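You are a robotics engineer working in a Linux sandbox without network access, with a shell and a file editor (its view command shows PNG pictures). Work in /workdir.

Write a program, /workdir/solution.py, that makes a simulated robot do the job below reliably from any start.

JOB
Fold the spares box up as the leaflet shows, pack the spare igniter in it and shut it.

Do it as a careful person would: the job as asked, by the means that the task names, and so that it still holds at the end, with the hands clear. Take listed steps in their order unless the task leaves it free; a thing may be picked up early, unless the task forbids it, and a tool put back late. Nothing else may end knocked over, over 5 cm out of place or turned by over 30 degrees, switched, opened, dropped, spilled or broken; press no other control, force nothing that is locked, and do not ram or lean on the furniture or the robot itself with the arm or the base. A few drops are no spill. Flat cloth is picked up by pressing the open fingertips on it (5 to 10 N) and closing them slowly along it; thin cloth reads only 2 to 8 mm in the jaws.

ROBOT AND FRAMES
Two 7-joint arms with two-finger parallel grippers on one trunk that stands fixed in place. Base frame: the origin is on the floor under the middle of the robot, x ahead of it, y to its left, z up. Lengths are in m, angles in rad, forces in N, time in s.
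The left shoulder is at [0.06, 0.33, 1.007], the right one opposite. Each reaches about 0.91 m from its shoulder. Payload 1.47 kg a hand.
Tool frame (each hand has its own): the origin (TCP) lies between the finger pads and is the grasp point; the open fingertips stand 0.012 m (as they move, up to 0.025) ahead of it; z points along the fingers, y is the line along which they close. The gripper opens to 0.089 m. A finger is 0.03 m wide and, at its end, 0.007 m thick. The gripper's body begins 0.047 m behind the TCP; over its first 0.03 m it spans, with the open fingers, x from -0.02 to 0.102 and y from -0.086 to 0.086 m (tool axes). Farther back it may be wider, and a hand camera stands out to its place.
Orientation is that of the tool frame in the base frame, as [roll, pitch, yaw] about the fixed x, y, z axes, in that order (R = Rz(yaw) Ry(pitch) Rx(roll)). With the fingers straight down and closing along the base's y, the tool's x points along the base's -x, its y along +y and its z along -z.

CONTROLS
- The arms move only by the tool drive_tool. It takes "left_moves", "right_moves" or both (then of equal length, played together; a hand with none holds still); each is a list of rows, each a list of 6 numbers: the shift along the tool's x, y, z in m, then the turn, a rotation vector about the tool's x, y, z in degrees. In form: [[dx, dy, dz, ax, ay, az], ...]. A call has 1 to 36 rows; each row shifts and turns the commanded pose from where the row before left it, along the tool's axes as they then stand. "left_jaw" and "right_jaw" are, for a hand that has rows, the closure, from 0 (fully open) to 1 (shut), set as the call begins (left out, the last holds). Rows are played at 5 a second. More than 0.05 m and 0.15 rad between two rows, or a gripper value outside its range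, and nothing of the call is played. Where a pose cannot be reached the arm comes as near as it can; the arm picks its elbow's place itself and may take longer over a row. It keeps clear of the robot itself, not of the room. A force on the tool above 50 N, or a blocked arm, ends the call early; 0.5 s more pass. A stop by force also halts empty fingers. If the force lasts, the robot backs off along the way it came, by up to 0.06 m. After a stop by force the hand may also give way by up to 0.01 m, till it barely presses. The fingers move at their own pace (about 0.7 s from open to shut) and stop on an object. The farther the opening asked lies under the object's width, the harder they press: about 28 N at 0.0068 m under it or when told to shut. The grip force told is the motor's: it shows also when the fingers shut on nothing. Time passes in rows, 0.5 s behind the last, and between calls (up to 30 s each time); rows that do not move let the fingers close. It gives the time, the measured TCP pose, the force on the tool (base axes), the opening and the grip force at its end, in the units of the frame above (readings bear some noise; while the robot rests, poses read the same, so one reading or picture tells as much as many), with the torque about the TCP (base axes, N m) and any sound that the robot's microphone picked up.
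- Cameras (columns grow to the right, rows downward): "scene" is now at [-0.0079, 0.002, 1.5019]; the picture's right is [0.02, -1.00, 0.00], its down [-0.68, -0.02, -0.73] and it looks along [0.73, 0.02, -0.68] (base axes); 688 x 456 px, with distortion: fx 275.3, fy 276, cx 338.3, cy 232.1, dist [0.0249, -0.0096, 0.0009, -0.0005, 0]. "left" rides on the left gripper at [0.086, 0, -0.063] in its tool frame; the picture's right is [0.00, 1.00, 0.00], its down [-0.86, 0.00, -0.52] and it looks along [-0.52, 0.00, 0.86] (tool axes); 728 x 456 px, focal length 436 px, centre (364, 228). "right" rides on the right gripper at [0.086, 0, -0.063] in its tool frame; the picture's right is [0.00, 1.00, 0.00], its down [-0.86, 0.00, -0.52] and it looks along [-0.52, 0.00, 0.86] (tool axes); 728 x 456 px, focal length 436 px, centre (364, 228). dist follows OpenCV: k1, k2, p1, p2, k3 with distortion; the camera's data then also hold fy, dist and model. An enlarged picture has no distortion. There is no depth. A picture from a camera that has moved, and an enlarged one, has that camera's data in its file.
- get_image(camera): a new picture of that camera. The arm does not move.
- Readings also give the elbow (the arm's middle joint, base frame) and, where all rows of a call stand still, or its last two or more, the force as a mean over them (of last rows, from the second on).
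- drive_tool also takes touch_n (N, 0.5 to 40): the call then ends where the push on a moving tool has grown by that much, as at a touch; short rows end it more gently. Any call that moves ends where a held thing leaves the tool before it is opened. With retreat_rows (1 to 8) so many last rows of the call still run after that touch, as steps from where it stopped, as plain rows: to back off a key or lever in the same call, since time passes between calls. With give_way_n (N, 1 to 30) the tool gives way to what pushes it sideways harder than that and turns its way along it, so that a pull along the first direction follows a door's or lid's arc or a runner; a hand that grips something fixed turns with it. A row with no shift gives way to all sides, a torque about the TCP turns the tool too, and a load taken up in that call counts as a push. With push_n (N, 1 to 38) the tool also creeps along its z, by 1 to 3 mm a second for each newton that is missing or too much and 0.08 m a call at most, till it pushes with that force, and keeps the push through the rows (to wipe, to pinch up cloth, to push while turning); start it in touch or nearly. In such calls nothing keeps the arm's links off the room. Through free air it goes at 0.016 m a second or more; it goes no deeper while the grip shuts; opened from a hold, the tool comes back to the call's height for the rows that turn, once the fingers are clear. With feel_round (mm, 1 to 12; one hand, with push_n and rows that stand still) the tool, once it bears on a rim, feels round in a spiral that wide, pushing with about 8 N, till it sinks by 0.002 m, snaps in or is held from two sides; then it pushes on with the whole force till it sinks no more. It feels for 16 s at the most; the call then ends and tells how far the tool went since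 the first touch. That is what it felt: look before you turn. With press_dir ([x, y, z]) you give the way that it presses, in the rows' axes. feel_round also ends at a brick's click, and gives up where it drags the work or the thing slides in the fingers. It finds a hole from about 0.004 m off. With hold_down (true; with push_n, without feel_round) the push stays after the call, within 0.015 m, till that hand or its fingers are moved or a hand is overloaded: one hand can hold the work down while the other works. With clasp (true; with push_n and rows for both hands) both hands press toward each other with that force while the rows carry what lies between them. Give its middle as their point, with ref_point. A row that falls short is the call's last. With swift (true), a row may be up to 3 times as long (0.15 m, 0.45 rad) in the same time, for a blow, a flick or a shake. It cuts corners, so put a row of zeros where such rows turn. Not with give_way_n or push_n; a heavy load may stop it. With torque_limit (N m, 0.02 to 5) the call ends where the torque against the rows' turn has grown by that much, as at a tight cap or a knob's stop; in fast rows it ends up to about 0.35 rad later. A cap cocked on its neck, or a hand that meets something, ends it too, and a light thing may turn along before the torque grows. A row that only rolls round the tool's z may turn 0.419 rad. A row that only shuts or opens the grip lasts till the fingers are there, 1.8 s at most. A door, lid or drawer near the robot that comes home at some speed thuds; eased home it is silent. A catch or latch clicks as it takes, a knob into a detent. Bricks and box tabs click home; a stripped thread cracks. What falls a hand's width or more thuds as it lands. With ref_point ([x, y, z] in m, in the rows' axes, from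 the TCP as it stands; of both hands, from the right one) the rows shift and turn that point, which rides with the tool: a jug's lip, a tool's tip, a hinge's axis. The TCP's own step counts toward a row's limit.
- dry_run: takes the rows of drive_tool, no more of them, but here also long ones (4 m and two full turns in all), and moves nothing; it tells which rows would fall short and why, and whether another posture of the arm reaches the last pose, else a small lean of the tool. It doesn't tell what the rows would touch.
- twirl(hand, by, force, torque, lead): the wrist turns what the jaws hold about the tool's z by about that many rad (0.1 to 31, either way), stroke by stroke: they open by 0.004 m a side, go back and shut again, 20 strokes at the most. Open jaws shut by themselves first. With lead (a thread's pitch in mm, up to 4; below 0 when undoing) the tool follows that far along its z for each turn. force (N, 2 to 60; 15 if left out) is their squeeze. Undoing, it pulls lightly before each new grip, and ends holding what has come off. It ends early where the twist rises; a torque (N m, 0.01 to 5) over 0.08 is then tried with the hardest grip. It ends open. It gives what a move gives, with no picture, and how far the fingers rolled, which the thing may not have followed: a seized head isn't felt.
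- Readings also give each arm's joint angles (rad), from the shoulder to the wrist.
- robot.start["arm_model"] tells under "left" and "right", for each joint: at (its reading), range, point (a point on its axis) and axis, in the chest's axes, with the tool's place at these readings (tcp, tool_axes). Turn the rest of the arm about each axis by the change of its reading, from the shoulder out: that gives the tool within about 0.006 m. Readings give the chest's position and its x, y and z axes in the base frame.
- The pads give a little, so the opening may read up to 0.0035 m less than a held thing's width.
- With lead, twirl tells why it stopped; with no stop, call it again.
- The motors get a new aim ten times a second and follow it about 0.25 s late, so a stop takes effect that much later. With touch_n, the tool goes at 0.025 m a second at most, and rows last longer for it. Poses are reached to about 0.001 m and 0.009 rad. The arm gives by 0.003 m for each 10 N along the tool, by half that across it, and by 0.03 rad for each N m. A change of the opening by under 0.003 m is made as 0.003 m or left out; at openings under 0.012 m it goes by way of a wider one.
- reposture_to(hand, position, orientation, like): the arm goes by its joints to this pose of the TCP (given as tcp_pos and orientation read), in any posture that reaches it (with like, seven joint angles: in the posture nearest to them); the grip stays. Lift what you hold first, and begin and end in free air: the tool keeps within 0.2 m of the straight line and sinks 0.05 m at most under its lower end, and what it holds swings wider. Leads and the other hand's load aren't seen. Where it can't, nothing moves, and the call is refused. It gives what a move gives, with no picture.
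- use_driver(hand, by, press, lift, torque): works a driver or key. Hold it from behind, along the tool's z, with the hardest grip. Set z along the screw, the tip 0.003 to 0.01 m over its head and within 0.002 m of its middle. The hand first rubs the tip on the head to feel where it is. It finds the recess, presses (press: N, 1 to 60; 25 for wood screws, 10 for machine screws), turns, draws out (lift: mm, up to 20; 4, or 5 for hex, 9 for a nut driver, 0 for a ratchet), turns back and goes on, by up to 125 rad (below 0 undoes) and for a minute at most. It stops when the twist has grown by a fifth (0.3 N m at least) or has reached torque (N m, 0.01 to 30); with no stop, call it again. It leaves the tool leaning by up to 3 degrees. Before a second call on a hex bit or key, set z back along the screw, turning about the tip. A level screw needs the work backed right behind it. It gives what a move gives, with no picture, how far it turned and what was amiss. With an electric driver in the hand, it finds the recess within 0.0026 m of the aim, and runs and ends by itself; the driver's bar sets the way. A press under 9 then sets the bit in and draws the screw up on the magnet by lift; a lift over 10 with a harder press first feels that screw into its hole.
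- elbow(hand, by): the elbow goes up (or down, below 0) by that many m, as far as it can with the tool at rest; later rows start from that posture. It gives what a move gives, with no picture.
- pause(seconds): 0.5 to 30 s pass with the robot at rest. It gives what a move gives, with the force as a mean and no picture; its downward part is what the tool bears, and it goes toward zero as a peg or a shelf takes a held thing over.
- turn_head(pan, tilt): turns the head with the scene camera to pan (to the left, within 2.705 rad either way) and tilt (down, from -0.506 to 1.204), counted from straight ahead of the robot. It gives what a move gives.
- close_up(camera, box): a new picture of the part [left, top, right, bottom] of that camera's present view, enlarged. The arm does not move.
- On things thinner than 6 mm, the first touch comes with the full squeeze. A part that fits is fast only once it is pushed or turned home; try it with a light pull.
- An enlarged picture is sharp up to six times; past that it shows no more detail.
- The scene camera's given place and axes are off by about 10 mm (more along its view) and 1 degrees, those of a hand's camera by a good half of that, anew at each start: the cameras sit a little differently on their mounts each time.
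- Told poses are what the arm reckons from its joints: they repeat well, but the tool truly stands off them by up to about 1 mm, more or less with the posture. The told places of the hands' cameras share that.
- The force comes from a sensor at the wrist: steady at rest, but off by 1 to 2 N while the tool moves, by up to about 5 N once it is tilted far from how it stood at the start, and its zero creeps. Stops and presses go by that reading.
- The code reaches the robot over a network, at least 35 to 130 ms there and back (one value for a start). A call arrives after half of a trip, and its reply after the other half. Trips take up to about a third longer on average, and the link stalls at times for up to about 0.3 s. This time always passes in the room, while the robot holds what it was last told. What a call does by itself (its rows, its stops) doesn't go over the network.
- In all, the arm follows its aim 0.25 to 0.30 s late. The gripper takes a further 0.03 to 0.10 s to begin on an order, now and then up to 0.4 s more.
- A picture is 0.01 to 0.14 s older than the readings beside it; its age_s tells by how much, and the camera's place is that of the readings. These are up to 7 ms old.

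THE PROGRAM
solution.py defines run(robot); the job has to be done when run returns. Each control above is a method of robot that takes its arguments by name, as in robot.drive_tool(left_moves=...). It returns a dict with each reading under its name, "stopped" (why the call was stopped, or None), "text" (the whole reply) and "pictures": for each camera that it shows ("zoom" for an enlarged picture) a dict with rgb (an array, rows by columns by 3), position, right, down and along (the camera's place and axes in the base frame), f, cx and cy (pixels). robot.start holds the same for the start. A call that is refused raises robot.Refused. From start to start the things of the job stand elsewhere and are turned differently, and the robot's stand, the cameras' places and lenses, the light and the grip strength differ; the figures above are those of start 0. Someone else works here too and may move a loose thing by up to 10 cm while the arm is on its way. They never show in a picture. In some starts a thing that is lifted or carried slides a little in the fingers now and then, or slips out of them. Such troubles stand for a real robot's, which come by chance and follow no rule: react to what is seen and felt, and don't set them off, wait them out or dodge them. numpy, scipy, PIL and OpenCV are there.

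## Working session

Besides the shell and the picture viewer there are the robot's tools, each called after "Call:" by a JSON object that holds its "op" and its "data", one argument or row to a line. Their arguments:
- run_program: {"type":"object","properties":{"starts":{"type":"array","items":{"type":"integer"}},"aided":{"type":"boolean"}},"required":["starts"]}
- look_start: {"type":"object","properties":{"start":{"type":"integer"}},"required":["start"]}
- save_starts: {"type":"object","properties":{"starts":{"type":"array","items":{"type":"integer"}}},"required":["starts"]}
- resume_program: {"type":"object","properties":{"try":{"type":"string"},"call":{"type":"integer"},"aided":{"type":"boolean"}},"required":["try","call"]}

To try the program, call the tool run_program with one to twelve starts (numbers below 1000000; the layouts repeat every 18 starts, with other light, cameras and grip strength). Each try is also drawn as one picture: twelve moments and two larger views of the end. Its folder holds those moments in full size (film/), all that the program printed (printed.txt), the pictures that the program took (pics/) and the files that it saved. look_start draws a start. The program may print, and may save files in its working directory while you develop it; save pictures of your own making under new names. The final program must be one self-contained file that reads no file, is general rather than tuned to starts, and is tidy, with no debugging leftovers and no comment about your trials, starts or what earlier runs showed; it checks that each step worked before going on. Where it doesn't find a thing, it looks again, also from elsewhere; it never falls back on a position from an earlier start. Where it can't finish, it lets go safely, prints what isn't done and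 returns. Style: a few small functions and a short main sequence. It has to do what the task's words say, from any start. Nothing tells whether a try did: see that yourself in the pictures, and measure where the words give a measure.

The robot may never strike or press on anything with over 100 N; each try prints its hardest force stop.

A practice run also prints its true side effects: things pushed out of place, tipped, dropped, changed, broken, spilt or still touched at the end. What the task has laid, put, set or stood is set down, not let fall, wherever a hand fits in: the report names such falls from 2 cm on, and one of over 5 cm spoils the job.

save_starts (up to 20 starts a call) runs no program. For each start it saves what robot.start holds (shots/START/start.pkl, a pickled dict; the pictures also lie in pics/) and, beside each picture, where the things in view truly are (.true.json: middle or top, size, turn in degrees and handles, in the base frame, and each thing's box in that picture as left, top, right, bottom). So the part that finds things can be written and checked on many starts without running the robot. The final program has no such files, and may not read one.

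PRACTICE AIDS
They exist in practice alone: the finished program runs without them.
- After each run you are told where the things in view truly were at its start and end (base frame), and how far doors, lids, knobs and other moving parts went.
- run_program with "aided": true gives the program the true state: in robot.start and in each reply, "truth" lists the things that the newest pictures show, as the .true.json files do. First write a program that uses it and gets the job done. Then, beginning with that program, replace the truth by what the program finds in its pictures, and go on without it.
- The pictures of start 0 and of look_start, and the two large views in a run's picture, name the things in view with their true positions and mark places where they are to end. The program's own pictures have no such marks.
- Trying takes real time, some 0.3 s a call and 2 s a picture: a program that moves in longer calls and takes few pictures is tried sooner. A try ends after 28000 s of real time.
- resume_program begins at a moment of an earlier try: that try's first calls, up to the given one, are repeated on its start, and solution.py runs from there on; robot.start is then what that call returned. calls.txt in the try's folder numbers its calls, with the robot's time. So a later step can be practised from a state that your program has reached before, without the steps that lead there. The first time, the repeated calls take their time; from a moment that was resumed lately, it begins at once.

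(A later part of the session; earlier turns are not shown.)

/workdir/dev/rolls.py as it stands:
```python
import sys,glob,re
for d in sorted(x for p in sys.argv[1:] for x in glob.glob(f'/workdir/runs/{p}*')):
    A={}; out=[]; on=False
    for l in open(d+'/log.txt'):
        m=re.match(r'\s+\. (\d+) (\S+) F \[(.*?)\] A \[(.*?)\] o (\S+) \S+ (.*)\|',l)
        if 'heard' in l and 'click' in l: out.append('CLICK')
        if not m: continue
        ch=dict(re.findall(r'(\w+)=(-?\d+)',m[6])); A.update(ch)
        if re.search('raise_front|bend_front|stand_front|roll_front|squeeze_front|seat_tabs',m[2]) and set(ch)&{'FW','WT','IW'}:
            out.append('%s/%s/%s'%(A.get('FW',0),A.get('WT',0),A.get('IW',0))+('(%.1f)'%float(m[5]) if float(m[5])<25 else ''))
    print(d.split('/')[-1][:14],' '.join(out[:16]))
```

```bash
cd /workdir; cat src/a_*.py src/c_*.py
```

```text
"""Fold the spares box as the leaflet shows, pack the spare igniter in it and shut it.

Hand poses are given in the box frame: its origin lies under the middle of the box's floor,
Y points to the lid, X away from the robot and Z up. The "fore" hand works from the front
wall's end of the blank and the "aft" hand from the lid's end. If the lid lies to the robot's
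right the frame is mirrored and the hands swap roles. Lengths are in m, angles in degrees.
"""
import re

import cv2
import numpy as np
from scipy import ndimage, optimize, stats
from scipy.spatial.transform import Rotation

CARD = 0.003                    # thickness of the card
WALL = 0.051                    # height of the folded walls
HALF_WIDTH = 0.0865             # from the floor's middle to a side's crease
HALF_DEPTH = 0.0665             # and to the front or back wall's crease
IGNITER_HEIGHT = 0.026          # of its body
OPEN = 0.0888                   # widest opening of the jaws
SHUT_TIP = 0.025                # from the grasp point to the shut fingertips
REACH = 0.70                    # from a shoulder to an upright hand, seen from above
HOVER = 0.14                    # hands travel this high over the bench
SET_TIME = 12                   # seconds for which a crease is held so that it sets
BENCH_GUESS = 0.75              # first guess of a bench's height, replaced by measurement
POSTURE = [0.0, 0.0, 0.0, 1.8, 0.0, 1.2, 0.0]
UP = np.array([0.0, 0.0, 1.0])


class Trouble(Exception):
    """A step did not go as it should."""


# ---------------------------------------------------------------- geometry

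def sin(degrees):
    return np.sin(np.radians(degrees))


def cos(degrees):
    return np.cos(np.radians(degrees))


def unit(vector):
    return np.asarray(vector, float) / np.linalg.norm(vector)


def pose(position=(0, 0, 0), rotation=np.eye(3)):
    matrix = np.eye(4)
    matrix[:3, :3], matrix[:3, 3] = rotation, position
    return matrix


def shifted(matrix, offset):
    return pose(offset) @ matrix


def turn_about(point, turn):
    """The motion that turns about a point by a rotation vector."""
    rotation = Rotation.from_rotvec(turn, degrees=True).as_matrix()
    return pose(point - rotation @ point, rotation)


def apply(matrix, points):
    return np.asarray(points, float) @ matrix[:3, :3].T + matrix[:3, 3]


def twist(start, end):
    """Shift and rotation vector that lead from one pose to another, in the first one's axes."""
    step = np.linalg.inv(start) @ end
    return step[:3, 3], Rotation.from_matrix(step[:3, :3]).as_rotvec(degrees=True)


def between(start, end, share):
    shift, turn = twist(start, end)
    return start @ pose(share * shift) @ turn_about(np.zeros(3), share * turn)


def tip_length(opening):
    return np.interp(opening, [0.03, 0.05, 0.07, OPEN], [SHUT_TIP, 0.023, 0.019, 0.012])


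def tool(tip, lean=(0, 0), camera=(1, 0), opening=0.0):
    """A hand with its fingertips at tip, its wrist leaning toward +X and +Y by lean."""
    z = -unit([*np.tan(np.radians(lean)), 1])
    y = unit(np.cross(z, [*camera, 0]))
    return pose(tip - tip_length(opening) * z, np.c_[np.cross(y, z), y, z])


def pad(tip, side, lean, camera, opening=OPEN):
    """An open hand with the inner edge of one fingertip, the one toward side, at tip."""
    hand = tool(tip, lean, camera, opening)
    across = hand[:3, 1]
    return shifted(hand, -opening / 2 * across * np.sign(across @ side))


# ---------------------------------------------------------------- the blank

def cut_panels():
    """name: (parent, point on the hinge, outward direction, outline), in mm on the flat blank."""
    def strip(half, start, end):
        return [(half, start), (half, end), (-half, end), (-half, start)]

    def both(half):
        return half + [(-x, y) for x, y in reversed(half)]

    inner = [(83.7, -121), (81.1, -167.5), (65, -167.5), (65, -170.5), (30, -170.5), (30, -167.5)]
    wing = [(82, 231.5), (123, 215.6), (123, 165), (116, 150), (106.2, 135), (96.5, 125), (82, 117)]
    panels = {
        "floor": (None, (0, 0), (0, 1), strip(86.5, -66.5, 66.5)),
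        "front": ("floor", (0, -66.5), (0, -1), strip(87.8, -66.5, -115)),
        "top": ("front", (0, -115), (0, -1), strip(85.5, -115, -121)),
        "inner": ("top", (0, -121), (0, -1), both(inner)),
        "back": ("floor", (0, 66.5), (0, 1), strip(87.1, 66.5, 115)),
        "lid": ("back", (0, 115), (0, 1), strip(83.5, 115, 238)),
        "flap": ("lid", (0, 238), (0, 1), both([(77.7, 238), (66.3, 279)])),
    }
    for s, name in ((-1, "near"), (1, "far")):
        side = [(86.5, -63), (134.5, -63), (134.5, 63), (86.5, 63)]
        panels[f"{name} side"] = ("floor", (86.5 * s, 0), (s, 0), [(s * x, y) for x, y in side])
        panels[f"{name} wing"] = ("lid", (82 * s, 0), (s, 0), [(s * x, y) for x, y in wing])
        for e, end, far in ((-1, "front", 123), (1, "back", 117)):
            ear = [(89.7, 63), (132.7, 63), (132.7, far - 20), (122.6, far), (89.7, far)]
            panels[f"{name} {end} ear"] = (f"{name} side", (0, 63 * e), (0, e),
                                           [(s * x, e * y) for x, y in ear])
    return panels


def along_outline(corners, spacing=7):
    """Points (m) round a panel's lower and upper face."""
    ends = np.array(corners + corners[:1], float)
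    ring = np.vstack([np.linspace(a, b, int(np.linalg.norm(b - a) / spacing) + 1, endpoint=False)
                      for a, b in zip(ends, ends[1:])]) / 1000
    return [np.c_[ring, np.full(len(ring), z)] for z in (0, CARD)]


PANELS = cut_panels()
FACES = {name: along_outline(panel[3]) for name, panel in PANELS.items()}


def folded(angles):
    """How each panel has moved from its place on the flat blank, given the creases' angles."""
    frames = {None: np.eye(4)}
    for name, (parent, point, out, _) in PANELS.items():
        frames[name] = frames[parent]
        if angles.get(name):
            hinge = np.r_[np.array(point) / 1000, CARD / 2]
            turn = angles[name] * np.array([out[1], -out[0], 0])
            frames[name] = frames[parent] @ turn_about(hinge, turn)
    return frames


def box_faces(box, angles):
    frames = folded(angles)
    return [apply(box @ frames[name], face) for name in PANELS for face in FACES[name]]


def nudged(box, x, y, yaw, z=0.0):
    return shifted(turn_about(box[:3, 3], yaw * UP) @ box, [x, y, z])


# ---------------------------------------------------------------- choosing places

def spare_reach(side, places):
    """How much reach the left (1) or right (-1) arm has left at these places."""
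    return REACH - np.linalg.norm(np.asarray(places)[..., :2] - [0.06, 0.33 * side], axis=-1)


def choose_stand(bench, box):
    """Where to fold the box: between the shoulders, in reach of both arms and with room on all sides."""
    mirrored = box[1, 1] < 0
    fore_side = 1 if mirrored else -1
    swept = [[0, -0.21, 0], [0.15, -0.12, 0], [0.2, -0.015, 0],
             [0.25, 0.05, 0], [0.14, 0.25, 0], [0, 0.25, 0]]

    def merit(stand):
        room = bench.room(apply(stand, swept))
        reach = np.r_[spare_reach(fore_side, apply(stand, [[0.13, -0.014, 0]])),
                      spare_reach(-fore_side, apply(stand, [[0.13, 0.1, 0], [0, -0.064, 0]]))]
        ease = np.minimum(reach, 0.04) + 5 * np.minimum(reach, 0.01)
        return np.minimum(room, 0.03).sum() + ease.sum() - 0.08 * abs(stand[1, 3] + 0.03 * fore_side)

    return max((bench.stand(y, mirrored) for y in np.arange(-0.3, 0.3, 0.005)), key=merit)


def choose_spot(bench, near, sides, boxes, stand=None):
    """A free spot for the igniter near a place, within reach of the arms on the given sides.

    It is clear of the blank at each of boxes and, given a stand, beyond the room
    that the fore hand needs there.
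    """
    spots = np.mgrid[0.2:0.9:0.01, -0.7:0.7:0.01, :1].reshape(3, -1).T
    taken = np.any([bench.view.shape(box_faces(box, {})) for box in boxes], axis=0)
    from_blank = depth_in(~taken) / 1000
    margins = [spare_reach(side, spots) for side in sides]
    for end in (spots + [0.045, 0, 0], spots - [0.045, 0, 0]):
        margins += [bench.room(end) - 0.035, sample(from_blank, to_cells(end)) - 0.035]
    margins.append(bench.room(spots + [0.11, 0, 0]) - 0.02)
    if stand is not None:
        x, y, _ = apply(np.linalg.inv(stand), spots).T
        margins.append(np.maximum(-0.27 - y, np.minimum(x - 0.24, -0.15 - y)))
    distance = np.linalg.norm(spots[:, :2] - near[:2], axis=1)
    merit = np.minimum(np.min(margins, axis=0), 0.025) - 0.03 * distance
    return np.r_[spots[merit.argmax(), :2], bench.view.level]
```

```bash
cd /workdir; cat src/d_*.py src/f_*.py src/g_*.py
```

```text
# ---------------------------------------------------------------- the robot

class Hand:
    """One arm. Its poses and forces are in the box frame, all but measured() and target."""

    def __init__(self, job, name, side):
        self.job, self.name, self.side = job, name, side
        self.target = self.measured()
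        self.holds = False

    def told(self, key):
        return self.job.reading[f"{self.name}_{key}"]

    def measured(self):
        return pose(self.told("tcp_pos"), Rotation.from_euler("xyz", self.told("orientation")).as_matrix())

    def at(self):
        return self.job.to_box(self.measured())

    def aim(self):
        return self.job.to_box(self.target)

    def force(self):
        return self.job.box[:3, :3].T @ self.told("contact_force")

    def tip(self, side=(0, 0, 0)):
        """The middle between the fingertips or, given a side, the inner edge of the one there."""
        hand, opening = self.at(), self.told("opening")
        return apply(hand, [0, opening / 2 * np.sign(hand[:3, 1] @ side), tip_length(opening)])

    def go(self, way, opening=None, **options):
        return self.job.go({self: way}, {} if opening is None else {self: opening}, **options)

    def shift(self, offset, **options):
        return self.go(shifted(self.aim(), offset), **options)

    def grip(self, opening):
        """Set the jaws and tell how far open they end up."""
        self.go(self.aim(), opening)
        if opening == 0:
            self.go(self.aim(), opening)
            self.holds = self.told("opening") > 0.001
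        return self.told("opening")

    def check_hold(self):
        if self.holds and self.told("opening") < 0.001:
            self.holds = False
            raise Trouble(f"the {self.name} hand lost its hold")

    def touch(self, depth=0.03, force=2):
        """Go down until the hand, or what it holds, meets something."""
        if not self.shift(-depth * UP, touch_n=force, step=0.002):
            raise Trouble(f"the {self.name} hand felt nothing under it")

    def bear(self, wanted, tries=5):
        """Creep until the work pushes back on the hand with the wanted force."""
        for _ in range(tries):
            excess = self.force() - wanted
            if np.linalg.norm(excess) < 2.5:
                break
            self.shift(np.clip(excess * [0.0003, 0.0003, 0.0004], -0.006, 0.006), step=0.003)

    def over(self, work):
        """The waiting place for a working pose: high up and on the hand's own side of the box."""
        x, y, z = work[:3, 3]
        y = min(y, -0.09) if self is self.job.fore else max(y, 0.11)
        top = np.vstack(box_faces(np.eye(4), self.job.angles))[:, 2].max()
        return pose([x, y, max(z, HOVER, top + 0.07)], work[:3, :3])

    def way_to(self, goal):
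        """A way to a pose that crosses the bench at its front, clear of what stands farther back."""
        ends = self.target, self.job.to_base(goal)
        if abs(ends[0][1, 3] - ends[1][1, 3]) < 0.1:
            return [goal]
        lane = self.job.stand[0, 3] + 0.02
        return [self.job.to_box(shifted(end, [min(0, lane - end[0, 3]), 0, 0])) for end in ends] + [goal]

    def home(self):
        return self.job.to_box(tool([0.36, 0.46 * self.side, self.job.box[2, 3] + 0.26]))

    def untwist(self):
        """From near its home, bring the arm there with the elbow up and the wrist straight."""
        home = self.job.to_base(self.home())
        self.job.call("reposture_to", hand=self.name, position=home[:3, 3].tolist(), like=POSTURE,
                      orientation=Rotation.from_matrix(home[:3, :3]).as_euler("xyz").tolist())
        self.target = self.measured()

    def view(self):
        picture = self.job.robot.get_image(camera=self.name)["pictures"][self.name]
        return View(picture, self.job.box[2, 3])

    def lean_to_reach(self, place):
        """How the wrist has to lean (base frame) for the fingers to get to a place."""
        shoulder = unit([0.06, 0.33 * self.side] - place[:2])
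        return np.clip(200 * (0.02 - spare_reach(self.side, place)), 0, 25) * shoulder


def steeply(low, high):
    """A pose on the way between two others that makes the low end of the way steep."""
    return shifted(between(low, high, 0.3), 0.4 * (high[2, 3] - low[2, 3]) * UP)


def sweep(way, step, turn):
    """Poses through the ways of all hands in step, none more than step or turn from the last."""
    paths = [[poses[0]] for poses in way]
    for leg in range(1, max(map(len, way))):
        ends = [(path[-1], poses[min(leg, len(poses) - 1)]) for path, poses in zip(paths, way)]
        lengths = np.linalg.norm([twist(*pair) for pair in ends], axis=2) / [step, turn]
        count = max(1, int(np.ceil(lengths.max() - 1e-6)))
        for path, pair in zip(paths, ends):
            path += [between(*pair, k / count) for k in range(1, count + 1)]
    return paths


class Job:
    """The robot, and what it knows of the box."""

    def __init__(self, robot):
        self.robot, self.reading = robot, robot.start
        self.left, self.right = self.hands = Hand(self, "left", 1), Hand(self, "right", -1)
        self.fore, self.aft = self.right, self.left
        self.box = self.stand = pose([0.55, 0, BENCH_GUESS])
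        self.angles = dict.fromkeys(PANELS, 0)
        self.scene = robot.start["pictures"]["scene"]
        self.correction = np.eye(4)
        self.bench = self.spot = None
        self.clicks = 0

    def mirror(self):
        return np.diag([1, np.sign(np.linalg.det(self.box)), 1, 1])

    def to_base(self, hand_pose):
        return self.box @ hand_pose @ self.mirror()

    def to_box(self, hand_pose):
        return np.linalg.inv(self.box) @ hand_pose @ self.mirror()

    def call(self, control, **arguments):
        try:
            self.reading = getattr(self.robot, control)(**arguments)
        except self.robot.Refused as refusal:
            raise Trouble(f"{control} was refused: {refusal}") from refusal
        self.clicks += self.reading["text"].count("click")

    def wait(self, seconds):
        self.call("pause", seconds=seconds)

    def go(self, ways, openings=None, step=0.04, turn=7, **options):
        """Drive hands together, each through its poses. Tells whether a touch ended the move."""
        for hand, opening in (openings or {}).items():
            options[f"{hand.name}_jaw"] = 0.0 if opening >= OPEN else 1 - opening / 0.094
            hand.holds = False
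        ways = {hand: [*map(self.to_base, np.reshape(way, (-1, 4, 4)))] for hand, way in ways.items()}
        hitches = 0
        while any(ways.values()):
            aims = {hand: [hand.target] for hand in self.hands}
            paths = dict(zip(ways, sweep([aims[hand] + way for hand, way in ways.items()], step, turn)))
            played = self.play({hand: path[:37] for hand, path in paths.items()}, options)
            ways = {hand: path[played + 1:] for hand, path in paths.items()}
            stopped = self.reading["stopped"] or ""
            hitches += bool(stopped) or "out of reach" in self.reading["text"]
            if "left the tool" in stopped and hitches < 4:
                ways = {**aims, **{hand: path[played:] for hand, path in paths.items()}}
            elif "limit" in stopped or "block" in stopped or hitches >= 4:
                raise Trouble(stopped or "an arm cannot reach the work")
            elif stopped:
                return True
        return False

    def play(self, paths, options):
        """One call of the robot. Notes where the hands now aim and tells how many rows were played."""
        rows = {f"{hand.name}_moves": [np.hstack(twist(a, b)).tolist() for a, b in zip(path, path[1:])]
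                for hand, path in paths.items()}
        self.call("drive_tool", **rows, **options)
        text = self.reading["text"]
        last = re.search(r"(?:stopped in|as the arm can:) row (\d+)", f"{self.reading['stopped']} {text}")
        played = int(last[1]) if last else max(map(len, rows.values()))
        for hand, path in paths.items():
            hand.target = path[played]
        for hand in self.hands:
            if self.reading["stopped"] or f"{hand.name} hand out of reach" in text:
                hand.target = hand.measured()
        for hand in self.hands:
            hand.check_hold()
        return played

    def lower(self, ways):
        """Take hands down where nothing should be in their way."""
        if self.go(ways, step=0.01, touch_n=8):
            raise Trouble("a hand came down on something")

    def leave(self, *hands):
        """Take hands up out of the work."""
        self.go({hand: [steeply(hand.aim(), hand.over(hand.aim())), hand.over(hand.aim())]
                 for hand in hands or self.hands}, step=0.03)

    def go_home(self):
        self.go({hand: shifted(hand.aim(), max(0, 0.22 - hand.aim()[2, 3]) * UP) for hand in self.hands})
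        self.go({hand: hand.way_to(hand.home()) for hand in self.hands})

    def arrive(self, poses, openings):
        """Bring hands to their working poses from above, following the box if it has been moved."""
        for _ in range(3):
            self.go({hand: hand.over(work) for hand, work in poses.items()}, openings)
            before = self.box
            self.look()
            shift, turn = twist(before, self.box)
            if np.linalg.norm(shift) < 0.012 and abs(turn[2]) < 3:
                self.lower({hand: [hand.over(work), steeply(work, hand.over(work)), work]
                            for hand, work in poses.items()})
                return
        raise Trouble("the box does not stay in its place")

    def view(self, middle, half):
        """The scene camera's enlarged view of the square of that half width round a point."""
        corners = middle + half * np.array([[1, 1, 0], [1, -1, 0], [-1, 1, 0], [-1, -1, 0]])
        rays = apply(np.linalg.inv(self.correction @ camera_of(self.scene)), corners)
        pixels = self.scene["f"] * rays[:, :2] / rays[:, 2:] + [self.scene["cx"], self.scene["cy"]]
        pixels = np.clip(pixels, 0, self.scene["rgb"].shape[1::-1])
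        frame = [int(edge) for edge in (*pixels.min(axis=0), *pixels.max(axis=0))]
        picture = self.robot.close_up(camera="scene", box=frame)["pictures"]["zoom"]
        return View(picture, self.box[2, 3], self.correction)

    def survey(self):
        return self.view(np.array([0.75, 0.05, self.box[2, 3]]), 0.5)

    def views(self, middle=None, half=0.2):
        """Ever more searching looks: close up, at the whole bench with the hands away, from the hands."""
        if middle is not None:
            yield self.view(middle, half)
        yield self.survey()
        self.go_home()
        yield self.survey()
        for hand in self.hands:
            hand.go(self.to_box(tool([0.42, 0.18 * hand.side, self.box[2, 3] + 0.36], (-35, 0))))
            view = hand.view()
            hand.go(hand.home())
            yield view

    def look(self, *creases):
        """Find where the box stands now, and measure the angles of the named creases."""
        for view in self.views(apply(self.box, [0, 0.05, 0.03]), 0.26):
            box, angles, share = locate_box(view, self.box, self.angles, creases)
            if share > 0.7:
                self.box = box
                self.angles.update({name: angles[name] for name in creases})
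                return
        raise Trouble("the box is not to be seen")

    def find_igniter(self, near=None):
        for view in self.views(near):
            igniter = igniter_in(view)
            if igniter is not None:
                return igniter
        raise Trouble("the igniter is not to be seen")


# ---------------------------------------------------------------- folding

def hold_floor(job, out):
    """Pin the box's floor to the bench with the aft hand, against a push from the side out."""
    job.aft.touch()
    job.aft.bear(23 * UP - 2 * out, tries=7)


def feel_edge(hand, out):
    """Slide a fingertip in along the bench until it presses firmly on the card's edge."""
    for _ in range(14):
        push, lift = hand.force() @ out, hand.force()[2]
        if push > 9:
            return
        hand.shift(np.clip((lift - 3) * 0.00025, -0.0007, 0.0007) * UP
                   - np.clip((11 - push) * 0.0005, 0.0008, 0.002) * out)
    raise Trouble("the finger did not feel the card's edge")


def pry_up(job, out, edge, width, angle, finger):
    """Catch a flat panel's edge on the fore hand's pad and lift it until it stays off the bench.

    edge is the edge's distance from the box's middle, width that from the crease that gives,
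    and finger(distance, height) the hand's pose.
    """
    def lifted(a):
        return (0.002 + width * sin(a)) * UP - width * (1 - cos(a) + min(a / 14, 1) / 14) * out

    fore, aft = job.fore, job.aft
    fore.touch()
    height = fore.tip(out)[2]
    hold_floor(job, out)
    fore.go(finger(edge + 0.004, height - 0.0005), step=0.003)
    feel_edge(fore, out)
    found, pinned = fore.tip(out) @ out, aft.tip()
    fore.go([shifted(fore.aim(), lifted(a)) for a in np.linspace(0, angle, 9)[1:]], step=0.002)
    fore.go([shifted(fore.aim(), 0.7 * width * out - 0.013 * UP), finger(edge + 0.007, 0.003)], step=0.006)
    job.box = job.box @ pose((found - edge + (aft.tip() - pinned) @ out) * out)


def release_floor(job):
    job.aft.go(shifted(job.aft.at(), 0.012 * UP), step=0.005)


def fold_side(job, s, name):
    """Fold the near (s = -1) or far (1) side up, well past upright since it springs back."""
    fore, out = job.fore, np.array([s, 0, 0])

    def finger(distance, height, late=0):
        return pad([s * distance, -0.014 - 0.015 * late, height], out, (6 * s, -14 * late), (0, -1))

    def pushing(a):
        radius = np.interp(a, [80, 95], [0.048, 0.039])
        inset = np.interp(a, [45, 80], [0.0045, 0.001])
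        overlap = np.interp(a, [0, 40, 80, 95], [0.006, 0.009, 0.009, 0])
        return finger(HALF_WIDTH + CARD / 2 * sin(a) + radius * cos(a) - inset,
                      CARD / 2 * (1 - cos(a)) + radius * sin(a) - overlap, np.interp(a, [50, 100], [0, 1]))

    job.arrive({fore: finger(0.145, 0.012), job.aft: tool([-0.02 * s, 0.016, 0.02], (0, 27), (0, 1))},
               {fore: OPEN, job.aft: 0})
    if job.angles[name] < 15:
        pry_up(job, out, HALF_WIDTH + 0.048, 0.048, 40, finger)
    else:
        hold_floor(job, out)
        fore.go(finger(0.141, 0.003), step=0.006)
    fore.go([pushing(a) for a in (10, 20, 30, 40, 50, 60, 70, 80, 95, 110, 125, 135, 141)], step=0.003)
    for a in range(143, 154, 2):
        if not 2 < np.linalg.norm(fore.force()) < 8:
            break
        fore.go(pushing(a))
    felt = np.linalg.norm(fore.force()) > 2
    job.wait(SET_TIME)
    fore.go([pushing(a) for a in (135, 120, 105, 90)]
            + [shifted(pushing(90), 0.02 * out + lift * UP) for lift in (0, 0.03)], step=0.01)
    release_floor(job)
    if not felt:
        raise Trouble(f"the {name} slipped off the finger")


def fold_ear(job, s, e):
    """Fold a side's front (e = -1) or back (1) ear in while the other hand pinches that side."""
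    pusher, keeper = (job.fore, job.aft) if e < 0 else (job.aft, job.fore)

    def pushing(a, gap=0.0, height=0.024):
        along, normal = np.array([-s * sin(a), e * cos(a)]), np.array([s * cos(a), e * sin(a)])
        finger = max(np.abs(normal) @ [0.006, 0.015], np.abs(normal) @ [0.013, 0.008])
        place = [s * 0.0885, e * 0.063] + 0.037 * along + (CARD / 2 + finger + gap) * normal
        return tool([*place, height], (0, 15 * e), (0, e))

    pinch = tool([s * 0.0878, -e * 0.018, 0.016], (5 * s, -20 * e), (0, -e))
    job.arrive({keeper: shifted(pinch, 0.05 * UP), pusher: pushing(-20, 0.008, 0.07)},
               {keeper: 0.033, pusher: 0})
    job.lower({keeper: pinch, pusher: pushing(-20, 0.008)})
    if not 0.001 < keeper.grip(0) < 0.005:
        raise Trouble("the side is not between the fingers")
    pusher.go([pushing(a) for a in (0, 20, 40, 60, 80, 100, 120, 135, 148)], step=0.008)
    job.wait(SET_TIME)
    pusher.go([*map(pushing, (130, 110, 90)), pushing(75, 0.008), pushing(75, 0.008, 0.07)], step=0.012)
    keeper.grip(0.033)
    keeper.shift(0.05 * UP, step=0.02)


def raise_front(job):
    """Bend the front wall's creases, so that it stands off the bench. The aft hand stays pressing."""
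    fore, out = job.fore, np.array([0, -1, 0])

    def finger(distance, height):
        return pad([0, -distance, height], out, (0, -6), (1, 0))

    def pushing(a):
        return finger(HALF_DEPTH + CARD / 2 * sin(a) + 0.101 * cos(a) - np.interp(a, [0, 30], [0.004, 0.007]),
                      CARD / 2 + 0.101 * sin(a) - np.interp(a, [0, 20, 60], [0.008, 0.012, 0.02]))

    bent = job.angles["front"] + job.angles["top"] > 15
    job.arrive({fore: finger(0.19, 0.06) if bent else finger(0.18, 0.012),
                job.aft: tool([0, 0.026, 0.02], (0, 38))}, {fore: OPEN, job.aft: 0})
    if bent:
        hold_floor(job, out)
        return
    pry_up(job, out, HALF_DEPTH + 0.101, 0.055, 55, finger)
    fore.go([pushing(a) for a in (6, 13, 20, 30, 40, 50, 60, 70, 80)], step=0.004)
    fore.go([pushing(60), pushing(45), finger(0.19, 0.06)], step=0.015)


def squeeze_front(job):
    """Pinch the front wall's layers together, pulling inward while the tabs drag. Tells their thickness."""
    fore = job.fore
    if fore.grip(0) > 0.028:
        return fore.told("opening")
    job.aft.bear(22 * UP)
    fore.bear([0, 0, 0])
    for pull in ([0, 6, 0], [0, 12, 0], [0, 12, -4], [0, 12, -4], [0, 15, -6], [0, 15, -6]):
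        if fore.told("opening") < 0.0097:
            break
        fore.bear(pull, tries=2)
    fore.bear([0, 0, 0])
    return fore.told("opening")


def front_finger(y, height, lean=15, opening=0.05):
    """The fore hand with its leading fingertip y inside the front wall's crease."""
    return pad([0.03, y - HALF_DEPTH, height], [0, 1, 0], (0, -lean), (1, 0), opening)


def bend_front_over(job):
    """Push the front wall up. One finger then keeps it upright while the other presses its top over."""
    fore = job.fore
    if job.angles["front"] < 38:
        fore.go(front_finger(-0.125, 0.1), step=0.03)
        fore.go(front_finger(-0.12, 0.045), 0.05, step=0.02)
        fore.go([front_finger(-0.012 - 0.085 * cos(a), 0.085 * sin(a)) for a in (35, 50, 65, 80, 90)],
                step=0.008)
    else:
        fore.go([front_finger(-0.045, height) for height in (0.12, 0.07)], 0.05, step=0.02)
    fore.go([front_finger(y, height, 45, 0.034) for y, height in ((-0.018, 0.07), (0.021, 0.066))], 0.036,
            step=0.005)
    fore.go(front_finger(0.021, 0.043, 45, 0.034), step=0.004)
    fore.go([front_finger(0.035, 0.056, 40), front_finger(0.04, 0.035, 8)], 0.053, step=0.006)


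def roll_front(job):
    """Roll the front wall over the ears, bring the inner wall down and squeeze the layers together."""
    fore = job.fore
    raise_front(job)
    bend_front_over(job)
    fore.go([front_finger(0.043, 0.026, 0), front_finger(0.034, 0.018, 0, 0.036)], step=0.006)
    fore.grip(0.0375)
    fore.go(front_finger(0.032, 0.0055, 0, 0.036), step=0.004)
    fore.grip(0.028)
    fore.go(front_finger(0.024, 0.0055, 0, 0.027), step=0.004)
    layers = squeeze_front(job)
    fore.grip(0.033)
    fore.go(shifted(fore.at(), 0.07 * UP), step=0.02)
    release_floor(job)
    if not 0.007 < layers < 0.011:
        raise Trouble("the inner wall did not come down against the front wall")


def seat_tabs(job):
    """Press on the front wall's top until the inner wall's tabs click into their slots."""
    fore = job.fore
    job.arrive({fore: front_grip(0.065)}, {fore: 0})
    fore.touch()
    for force in (8, 16, 24):
        fore.bear(force * UP, tries=3)
    job.wait(SET_TIME)
    fore.go(shifted(fore.at(), 0.012 * UP), step=0.005)
    if job.clicks < 2:
        raise Trouble("the tabs did not click home")


def crease_back(job):
    """Fold the back wall up by tipping the tray over it, and set the tray down again."""
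    def tipped(a):
        return np.linalg.inv(folded({"back": a})["back"]) @ front_grip()

    take_front_wall(job)
    job.aft.go([tipped(a) for a in (*range(10, 81, 10), 86)], step=0.02, turn=6)
    job.wait(SET_TIME)
    job.aft.go([tipped(a) for a in range(80, -1, -10)], step=0.03, turn=6)
    release_front_wall(job)


def flap_grip(back, flap, gap=0.0):
    """The hand's pose round the flap, reaching in from the flap's free edge."""
    hand = turn_about(np.zeros(3), [-90, 0, 0]) @ tool([0, 0, gap])
    return folded({"back": back, "flap": flap})["flap"] @ shifted(hand, [0, 0.247, CARD / 2])


def fold_wing(job, s, back):
    """Sweep a wing of the lid in with the side of the fore hand's fingers."""
    fore, lid = job.fore, folded({"back": back})["lid"]
    axis, beside = np.array([sin(15), cos(15)]), np.array([-cos(15), sin(15)])

    def finger(edge):
        x, z = edge - 0.015 * beside
        return lid @ tool([s * (0.082 + x), 0.188, CARD / 2 + z], (15 * s, 6))

    def pushing(a, gap=0.0):
        along, late = np.array([cos(a), sin(a)]), np.interp(a, [60, 80], [0, 1])
        inset = np.interp(a, [0, 8, 40, 70], [0.002, 0.004, 0.003, 0]) - gap
        on_edge = 0.041 * along - 0.013 * axis + inset * beside
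        on_face = 0.03 * along + CARD / 2 * np.array([sin(a), -cos(a)])
        return finger((1 - late) * on_edge + late * on_face)

    fore.go(finger(np.array([0.052, 0.05])), 0)
    fore.go([finger(np.array([0.052, 0])), pushing(0, 0.012)], step=0.015)
    free = fore.force()
    stages = 0, 4, 8, 15, 25, 35, 45, 60, 70, 80, 95, 110, 125, 140, 150, 163
    fore.go([pushing(a) for a in stages], step=0.003)
    felt = np.linalg.norm(fore.force() - free) > 1.2
    job.wait(SET_TIME)
    fore.go([pushing(a) for a in range(145, 80, -15)] + [finger(np.array([0.045, 0.06]))], step=0.01)
    if not felt:
        raise Trouble("a wing slipped off the finger")


def fold_wings_and_flap(job):
    """Hold the lid by its flap, fold the wings in, then bend the flap only so far that it stays springy."""
    aft, back, flap = job.aft, job.angles["back"] + 5, job.angles["flap"]
    job.look()
    aft.go([shifted(aft.aim(), 0.12 * UP), shifted(flap_grip(back, flap, 0.07), 0.05 * UP),
            flap_grip(back, flap, 0.06)], OPEN)
    aft.go(flap_grip(back, flap), step=0.02)
    if not 0.001 < aft.grip(0) < 0.005:
        raise Trouble("the flap is not between the fingers")
    aft.go(flap_grip(55, 0), step=0.01, turn=5)
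    for s in (-1, 1):
        fold_wing(job, s, 55)
    job.fore.go(tool([0, -0.25, 0.14], (0, -20)))
    aft.go([flap_grip(55, a) for a in (20, 40, 60, 80, 95)], step=0.01, turn=5)
    job.wait(SET_TIME)
    aft.go(flap_grip(52, 57), step=0.01, turn=6)
    aft.grip(0.047)
    aft.go(flap_grip(52, 57, 0.05), step=0.02)
    aft.go([shifted(aft.aim(), 0.08 * UP), tool([0, 0.3, 0.24], (0, 10))])


def pack_igniter(job):
    """Fetch the igniter, carry it low over the front wall and set it on the box's floor."""
    def packed(igniter):
        return np.abs(apply(np.linalg.inv(job.box), igniter[:3, 3])[:2]).max() < 0.03

    fore, high = job.fore, WALL + 0.023
    job.go_home()
    igniter = job.find_igniter(job.spot)
    if packed(igniter):
        return
    pick_igniter(job, fore, igniter)
    job.look()
    way = [0, -0.135, 0.035], [0, -0.12, high], [0, 0, high]
    carry_igniter(fore, [holding(fore, tip) for tip in way])
    job.go_home()
    job.look()
    if not packed(job.find_igniter(job.box[:3, 3])):
        raise Trouble("the igniter does not lie on the box's floor")


def astride(gape):
    """The open hand with one finger behind the back wall and one on the lid, which is open by gape."""
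    lean = gape + np.degrees(np.arcsin((0.013 * cos(gape) + 0.002) / 0.092))
    return pad([0, 0.0688, 0.037], [0, 1, 0], (0, lean), (1, 0))


def prodding(y, z, lean):
    """The shut hand, coming from the front, with the leading edge of its fingertips at y and z."""
    return tool([0, y - 0.015 * cos(lean), z - 0.015 * sin(lean)], (0, -lean), (0, -1))


def swing_lid(job):
    """Stand the back wall up and bring the lid over, while the fore hand keeps the box from sliding."""
    def behind(back, lid, distance, lean=50, gap=0.0):
        under = gap + 0.0035 * abs(sin(back + lid + lean))
        point = apply(folded({"back": back, "lid": lid})["lid"], [0, 0.115 + distance, -under])
        return pad(point, [0, -1, 0], (0, lean), (1, 0), OPEN + 0.007)

    if job.angles["lid"] < 20:
        way = [behind(38, 0, 0.112, gap=0.01), behind(50, 0, 0.112), behind(60, 1, 0.111),
               behind(70, 2, 0.11), behind(80, 3, 0.108), behind(90, 5, 0.105),
               behind(90, 15, 0.098, 51), behind(90, 25, 0.092, 52), behind(90, 35, 0.086, 52)]
    else:
        way = [shifted(astride(62), [0, 0.06, -0.01]), shifted(astride(62), [0, 0.02, -0.008]), astride(62)]
    fore, aft, backstop = job.fore, job.aft, prodding(-0.069, 0.035, 35)
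    job.go({fore: shifted(backstop, [0, -0.05, 0.1]), aft: shifted(way[0], [0, 0.05, 0.08])},
           {fore: 0, aft: OPEN})
    job.look()
    job.go({fore: [shifted(backstop, [0, -0.02, 0]), backstop],
            aft: [shifted(way[0], [0, 0.03, 0.02]), way[0]]}, step=0.02)
    aft.go(way[1:], step=0.008)
    aft.go([astride(gape) for gape in (45, 40, 35, 30, 24)], step=0.005, turn=3)
    fore.shift([0, -0.04, 0], step=0.015)


def tuck_flap(job, flap):
    """Bend the flap in by that angle and lower the lid. Tells whether it slid behind the front wall."""
    def steering(angle, gape=25, gap=0.0):
        _, y, z = apply(folded({"back": 90, "lid": 90 - gape, "flap": angle})["flap"], [0, 0.263, -gap])
        return prodding(y + 0.004, z, 15)

    fore, aft, ready = job.fore, job.aft, steering(55, gap=0.012)
    fore.go([shifted(ready, [0, -0.03, 0]), ready], step=0.015)
    fore.go([steering(angle) for angle in np.linspace(55, flap, 6)], step=0.003)
    job.go({fore: [steering(flap, gape) for gape in (22, 19, 16)],
            aft: [astride(gape) for gape in (21, 18, 15)]}, step=0.003, turn=2)
    fore.shift([0, -0.06, 0.03], step=0.015)
    free = aft.force()[2]
    for gape in (11, 7, 3, -1):
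        aft.go(astride(gape), step=0.003, turn=2)
        if aft.force()[2] > free + 4.2:
            aft.go([astride(gape) for gape in (15, 20, 24)], step=0.003, turn=2)
            return False
    return True


def shut_lid(job):
    """Bring the lid over, tuck its flap in and see that it stays shut without a hand on it."""
    swing_lid(job)
    if any(tuck_flap(job, flap) for flap in (107, 114, 121)):
        job.wait(SET_TIME)
    job.aft.shift([0, 0.009, 0.03], step=0.003)
    job.aft.shift(0.08 * UP, step=0.02)
    job.go_home()
    job.angles.update(back=88, lid=90, flap=90)
    job.look("back", "lid")
    if job.angles["back"] + job.angles["lid"] < 172:
        raise Trouble("the lid stands ajar")


# ---------------------------------------------------------------- the job

def get_ready(job):
    """Find everything, put the igniter aside and slide the blank to where it is folded."""
    clear_the_view(job)
    find_blank(job)
    calibrate(job)
    feel_level(job)
    job.bench = Bench(job.survey(), job.box)
    job.stand = choose_stand(job.bench, job.box)
    job.spot = park_igniter(job)
    move_to_stand(job)


def back_off(job):
    """Take the hands out of the work, ready to begin afresh."""
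    let_go(job)
    job.leave()
    job.go_home()
    for hand in job.hands:
        hand.untwist()


def carry_out(job, action, arguments, expected):
    """Do a step and see whether its creases stand as expected. If not, do it again."""
    for _ in range(3):
        trouble = None
        try:
            if job.spot is not None and off_stand(job) > 3:
                move_to_stand(job)
            action(job, *arguments)
            job.leave()
            job.angles.update(expected)
        except Trouble as error:
            trouble = error
            back_off(job)
        job.look(*expected)
        astray = [name for name, angle in expected.items() if abs(job.angles[name] - angle) > 18]
        if not trouble and not astray:
            job.angles.update(expected)
            return
    raise trouble or Trouble(f"not standing as it should: {', '.join(astray)}")


STEPS = [
    ("lay the blank ready", get_ready, (), {}),
    ("fold the near side up", fold_side, (-1, "near side"), {"near side": 85}),
    ("fold the far side up", fold_side, (1, "far side"), {"far side": 85}),
    ("fold the near back ear in", fold_ear, (-1, 1), {"near back ear": 87}),
    ("fold the far back ear in", fold_ear, (1, 1), {"far back ear": 87}),
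    ("fold the near front ear in", fold_ear, (-1, -1), {"near front ear": 87}),
    ("fold the far front ear in", fold_ear, (1, -1), {"far front ear": 87}),
    ("roll the front wall over the ears", roll_front, (), {"front": 90, "top": 90, "inner": 90}),
    ("seat the tabs in their slots", seat_tabs, (), {"front": 90, "near side": 89, "far side": 89}),
    ("fold the back wall up", crease_back, (), {"back": 40}),
    ("fold the wings and the flap in", fold_wings_and_flap, (),
     {"back": 42, "near wing": 92, "far wing": 92, "flap": 55}),
    ("pack the igniter", pack_igniter, (), {}),
    ("shut the lid", shut_lid, (), {"back": 90, "lid": 90, "flap": 90}),
]


def run(robot):
    job = Job(robot)
    steps = list(STEPS)
    try:
        while steps:
            carry_out(job, *steps[0][1:])
            steps.pop(0)
    except Trouble as trouble:
        print(f"Stopped because {trouble}. Not done: {'; '.join(step[0] for step in steps)}.")
    try:
        if steps:
            let_go(job)
        job.go_home()
    except Trouble as trouble:
        print(f"The hands could not be taken away because {trouble}.")
```

```bash
cd /workdir; cat dev/harness.py; python3 dev/rolls.py 072; ls runs | tail -20
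```

```text
# ======== dev harness
import builtins, pickle as _pk, traceback as _tb
np.set_printoptions(precision=1,suppress=True,linewidth=200)
_log=open('log.txt','w')
def L(*a): builtins.print(*a,file=_log); _log.flush()
SH={'back wall':'BW','lid':'LID','right back ear':'rbe','left back ear':'lbe','right front ear':'rfe','left front ear':'lfe','right lid wing':'rw','left lid wing':'lw','right side':'RS','left side':'LS','lid flap':'flap','front wall':'FW','wall top':'WT','inner wall':'IW'}
OTHER={}; PREV={}; N=[0]; TR={}; JOB=[]
def tr_ang():
    now={v:round(TR[k]['now']) for k,v in SH.items() if k in TR}; ch={v:a for v,a in now.items() if abs(a-PREV.get(v,0))>1}; PREV.update(ch)
    return ' '.join(f'{v}={a}' for v,a in ch.items())
def tr_box(job):
    b=TR.get('spares box')
    if not b: return ''
    yaw=np.degrees(np.arctan2(-job.box[0,1],job.box[1,1]))
    return 'err %s %.1f'%((job.box[:3,3]-np.array(b['centre'])+[0,0,0.0012])*1000,(yaw-b['yaw']+180)%360-180)+(' tilt %s'%b['tilt'] if b.get('tilt') else '')
class Spy:
    def __init__(s,r): s._r=r; s.start=r.start; s.Refused=r.Refused
    def __getattr__(s,k):
        def f(**kw):
            N[0]+=1; r=getattr(s._r,k)(**kw)
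            if 'truth' in r:
                TR.clear(); TR.update({t['name'].replace('spares box ',''):t for t in r['truth']})
                for n_,t in TR.items():
                    if n_ not in SH and 'spare' not in n_ and n_!='inside' and 'centre' in t:
                        c=np.array(t['centre'])
                        if n_ in OTHER and np.linalg.norm(c-OTHER[n_]['centre'])>0.0015: L('  !!MOVED',N[0],n_,(c-OTHER[n_]['centre'])*1000)
                        OTHER[n_]=t
            st=r.get('stopped'); fr=[x for x in _tb.extract_stack() if x.name not in('f','go','call','w','<module>','go_checked','play')][-2:]
            where='%s:%d'%(fr[-1].name,fr[-1].lineno) if fr[-1].name not in('shift','grip','touch','bear','wait') else '%s<%s:%d'%(fr[-1].name,fr[-2].name,fr[-2].lineno)
            if st and ('as much as' not in st or where.startswith('drag:')): L('  !!STOP',N[0],where,st[:130])
            for l in r['text'].split('\n'):
                if any(w in l for w in('short','heard','clear of')): L('  !!',N[0],where,l[:170])
            if 'left_tcp_pos' in r and JOB:
                j=JOB[0]; R=j.box[:3,:3].T
                L('    .',N[0],where,'F',R@r[j.fore.name+'_contact_force'],'A',R@r[j.aft.name+'_contact_force'],'o %.1f %.1f'%(r[j.fore.name+'_opening']*1000,r[j.aft.name+'_opening']*1000),tr_ang(),'|',np.array(r[j.fore.name+'_joint angles']),np.array(r[j.aft.name+'_joint angles']))
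                for h in j.hands:
                    q=np.array(r[h.name+'_joint angles']); bad=q[5]<0.1 or abs(q[1]*np.sin(q[2]))>0.8 or abs(q[6])>2.9 or abs(q[0])>2.9 or abs(q[2])>2.9 or abs(q[4])>2.9
                    if bad and not PREV.get(h.name): L('  !!POSTURE',N[0],where,'fore' if h is j.fore else 'aft',q)
                    PREV[h.name]=bad
            return r
        return f
def wrap(owner,name,after):
    fn=getattr(owner,name) if owner else globals()[name]
    def w(*a,**k):
        try: r=fn(*a,**k)
        except Trouble as e:
            if not getattr(e,'seen',0): L('  !!TROUBLE',N[0],name,e); e.seen=1
            raise
        after(r,*a); return r
    if owner: setattr(owner,name,w)
    else: globals()[name]=w
    return w
_init=Job.__init__
def _i(s,r): _init(s,r); JOB[:]=[s]
Job.__init__=_i
def state(j): return dict(box=j.box.tolist(),stand=j.stand.tolist(),angles={k:float(v) for k,v in j.angles.items()},corr=j.correction.tolist(),clicks=j.clicks,spot=None if j.spot is None else j.spot.tolist(),fore=j.fore.name)
def mark(name,j):
    L('== %s call %d t %.0f'%(name,N[0],j.reading['t']),tr_box(j),j.box[:3,3]*1000,'q',*[np.array(h.told('joint angles')) for h in j.hands][:2*JOINTS]); open('states.txt','a').write(repr((N[0],name,state(j)))+'\n')
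JOINTS=0
for n in('clear_the_view','find_blank','calibrate','feel_level','park_igniter','move_to_stand'): wrap(None,n,lambda r,j,*a,n=n:mark(n,j))
wrap(None,'carry_out',lambda r,j,act,args,e:mark(act.nm+str(args),j))
for n in('pick_igniter','carry_igniter'): wrap(None,n,lambda r,*a,n=n:L('  ',n,r))
for i,s_ in enumerate(STEPS):
    w_=wrap(None,s_[1].__name__,lambda *a:0); w_.nm=s_[1].__name__; STEPS[i]=(s_[0],w_)+s_[2:]
wrap(None,'locate_box',lambda r,v,b,a,c:L('   fit q %.2f'%r[2],{k:int(r[1][k]) for k in c} if c else ''))
wrap(Job,'look',lambda r,j,*c:L('   look',N[0],tr_box(j),*(('off',twist(j.stand,j.box)[0][:2]*1000,'%.1f'%twist(j.stand,j.box)[1][2]) if j.bench else ())))
def _ig(r,j,near):
    g=TR.get('spare igniter'); L('   igniter',N[0],r[:2,3]*1000,*(['err',(r[:2,3]-g['centre'][:2])*1000,'%.0f'%((np.degrees(np.arctan2(r[1,0],r[0,0]))-g['yaw']+90)%180-90)] if g else []))
wrap(Job,'find_igniter',_ig)
wrap(None,'igniter_in',lambda r,v:v.eye[2]<1.2 and L('   handcam',None if r is None else r[:2,3]*1000))
def hand_boxes(o):
    h=o/2; t=float(tip_length(o)); w=0.052+0.034*o/OPEN
    return [(-.015,.015,h,h+.013,-.02,t-.007),(-.015,.015,-h-.013,-h,-.02,t-.007),(-.015,.015,h,h+.006,0,t),(-.015,.015,-h-.006,-h,0,t),(-.013,.013,-w,w,-.09,-.036),(-.028,.028,-.052,.052,-.1,-.047),(-.036,.036,-.052,.052,-.155,-.1),(-.057,-.033,-.02,.02,-.12,-.083),(.073,.108,-.014,.014,-.1,-.066),(.033,.08,-.006,.006,-.13,-.09),(-.045,.045,-.045,.045,-.23,-.155),(-.07,.07,-.07,.07,-.32,-.23)]
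def box_pts(bx): return np.concatenate([np.stack(np.meshgrid(*[np.linspace(b[2*i],b[2*i+1],max(2,int((b[2*i+1]-b[2*i])/0.02)+1)) for i in range(3)]),-1).reshape(-1,3) for b in bx])
def clear(TA,ja,TB,jb):
    best=(9,0)
    for T1,j1,T2,j2 in((TA,ja,TB,jb),(TB,jb,TA,ja)):
        p=apply(np.linalg.inv(T2)@T1,box_pts(hand_boxes(j1)))
        for k,b in enumerate(hand_boxes(j2)):
            b=np.array(b); e=np.maximum(b[0::2]-p,p-b[1::2]); d=np.linalg.norm(np.maximum(e,0),axis=1)+np.minimum(e.max(1),0); best=min(best,(d.min(),k))
    return best
def _off(r,j,*a):
    for h in j.hands:
        d=np.linalg.norm(h.measured()[:3,3]-h.target[:3,3])
        if d>0.02: L('  !!OFF',N[0],h.name,'%.0f'%(d*1000))
wrap(Job,'play',_off)
_go=Job.go
def go_checked(s,ways,openings=None,**kw):
    P=sweep([[h.target,*map(s.to_base,np.reshape(ways.get(h,h.aim()),(-1,4,4)))] for h in s.hands],0.04,10); o=[max(h.told('opening'),(openings or {}).get(h,0)) for h in s.hands]
    worst=min([clear(a,o[0],b,o[1]) for a,b in list(zip(*P))[1:] if np.linalg.norm(a[:3,3]-b[:3,3])<0.3],default=(9,0))
    if worst[0]<0.003: L('  !!CLEAR',N[0]+1,'%.0f mm part %d'%(worst[0]*1000,worst[1]))
    for n_,t in OTHER.items():
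        B=np.linalg.inv(nudged(pose(t['centre']),0,0,t['yaw']+(90 if n_=='leaflet' and 0 else 0))); w=(9,)
        for p,oo,h in zip(P,o,s.hands):
            if h in ways:
                for T in p[1:]:
                    q=apply(B@T,box_pts(hand_boxes(oo))); e=np.abs(q)-np.array(t['size'])/2; e[:,1]=np.maximum(e[:,1],0.85*(-0.0965+0.6*(q[:,2]+0.1325)-q[:,1])) if n_=='leaflet' else e[:,1]; w=min(w,((np.linalg.norm(np.maximum(e,0),axis=1)+np.minimum(e.max(1),0)).min(),h.name))
        if w[0]<0.015: L('  !!NEAR',N[0]+1,n_,'%.0f'%(w[0]*1000),w[1],[x.name for x in _tb.extract_stack()][-4:-1])
    return _go(s,ways,openings,**kw)
Job.go=go_checked
_run=run
def run(robot):
    try: _run(Spy(robot))
    except Exception: L(_tb.format_exc()); raise
    L('END',N[0],tr_ang())
def resume(robot,st,call):
    N[0]=call; r=Spy(robot); r.start=dict(r.start,pictures=r.get_image(camera='scene')['pictures']); j=Job(r)
    j.box,j.stand,j.correction=map(np.array,(st['box'],st['stand'],st['corr'])); j.angles.update(st['angles']); j.clicks=st['clicks']; j.spot=None if st['spot'] is None else np.array(st['spot'])
    if st['fore']=='left': j.fore,j.aft=j.left,j.right
    j.bench=Bench(j.survey(),j.box)
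    return j
def finish(j,first):
    for s_ in STEPS:
        if s_[1].nm==first or first is None: first=None; carry_out(j,*s_[1:])
    j.go_home(); L('END',N[0],tr_ang())
072_start2007 48/49/13 54/49/13 23/25/4 65/39/8 91/43/10 88/88/13 90/96/13 90/98/29 90/98/37 90/98/43 90/98/50 90/98/58 90/90/72(23.2) 90/87/76(22.3) 90/76/103 CLICK
072_start2008 47/50/10 55/50/10 24/25/1 68/39/6 91/47/6 91/62/36 91/64/52 91/79/54 91/88/51 91/95/49 91/97/52 89/97/60 89/81/85(20.9) 89/79/88(20.0) 89/73/106 CLICK
072_start2016 45/50/13 52/50/13 23/26/4 64/41/9 91/44/9 88/92/14 90/96/14 90/98/29 90/98/36 90/98/42 90/98/45 90/98/54 90/98/56 90/95/65(24.0) 90/76/103 CLICK
072_start2017 44/51/13 52/51/13 23/26/4 64/41/9 91/45/9 87/96/13 90/96/13 90/98/30 90/98/38 90/98/45 90/98/50 90/98/59 90/80/86(20.4) 90/80/88(19.9) 90/76/103 CLICK
072_start2018 50/16/44 57/16/44 25/5/22 71/10/32 91/16/39 91/48/45 91/56/56 88/62/65 91/62/86 91/64/90 91/64/96 89/64/96 89/64/116(9.1) 89/57/109 52/36/69 87/36/69
072_start2019 56/18/29 66/16/26 30/8/14 74/13/21 92/22/28 92/55/34 92/53/61 90/53/78 90/53/87 90/55/92 88/53/92 88/50/103 88/50/105 91/58/121(9.2) 89/50/113 52/34/70
072_start2034 47/48/13 55/48/13 24/24/4 65/39/9 91/44/9 89/91/13 89/96/13 89/98/28 89/98/38 89/98/48 89/98/52 89/96/60 89/77/91(19.2) 89/71/109(9.5) 89/75/104 CLICK
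072_start2045 46/48/13 54/48/13 23/24/4 66/38/8 91/44/8 91/89/15 91/95/15 91/98/27 91/98/38 91/98/45 91/98/48 91/98/58 89/85/78(22.1) 89/83/82(21.2) 89/76/103 CLICK
067_start2045
068_start2045
069_start2045
070_start2004
070_start2006
070_start2007
070_start2008
070_start2022
070_start2027
070_start2034
070_start2045
071_start2006
072_start2007
072_start2008
072_start2016
072_start2017
072_start2018
072_start2019
072_start2034
072_start2045
```

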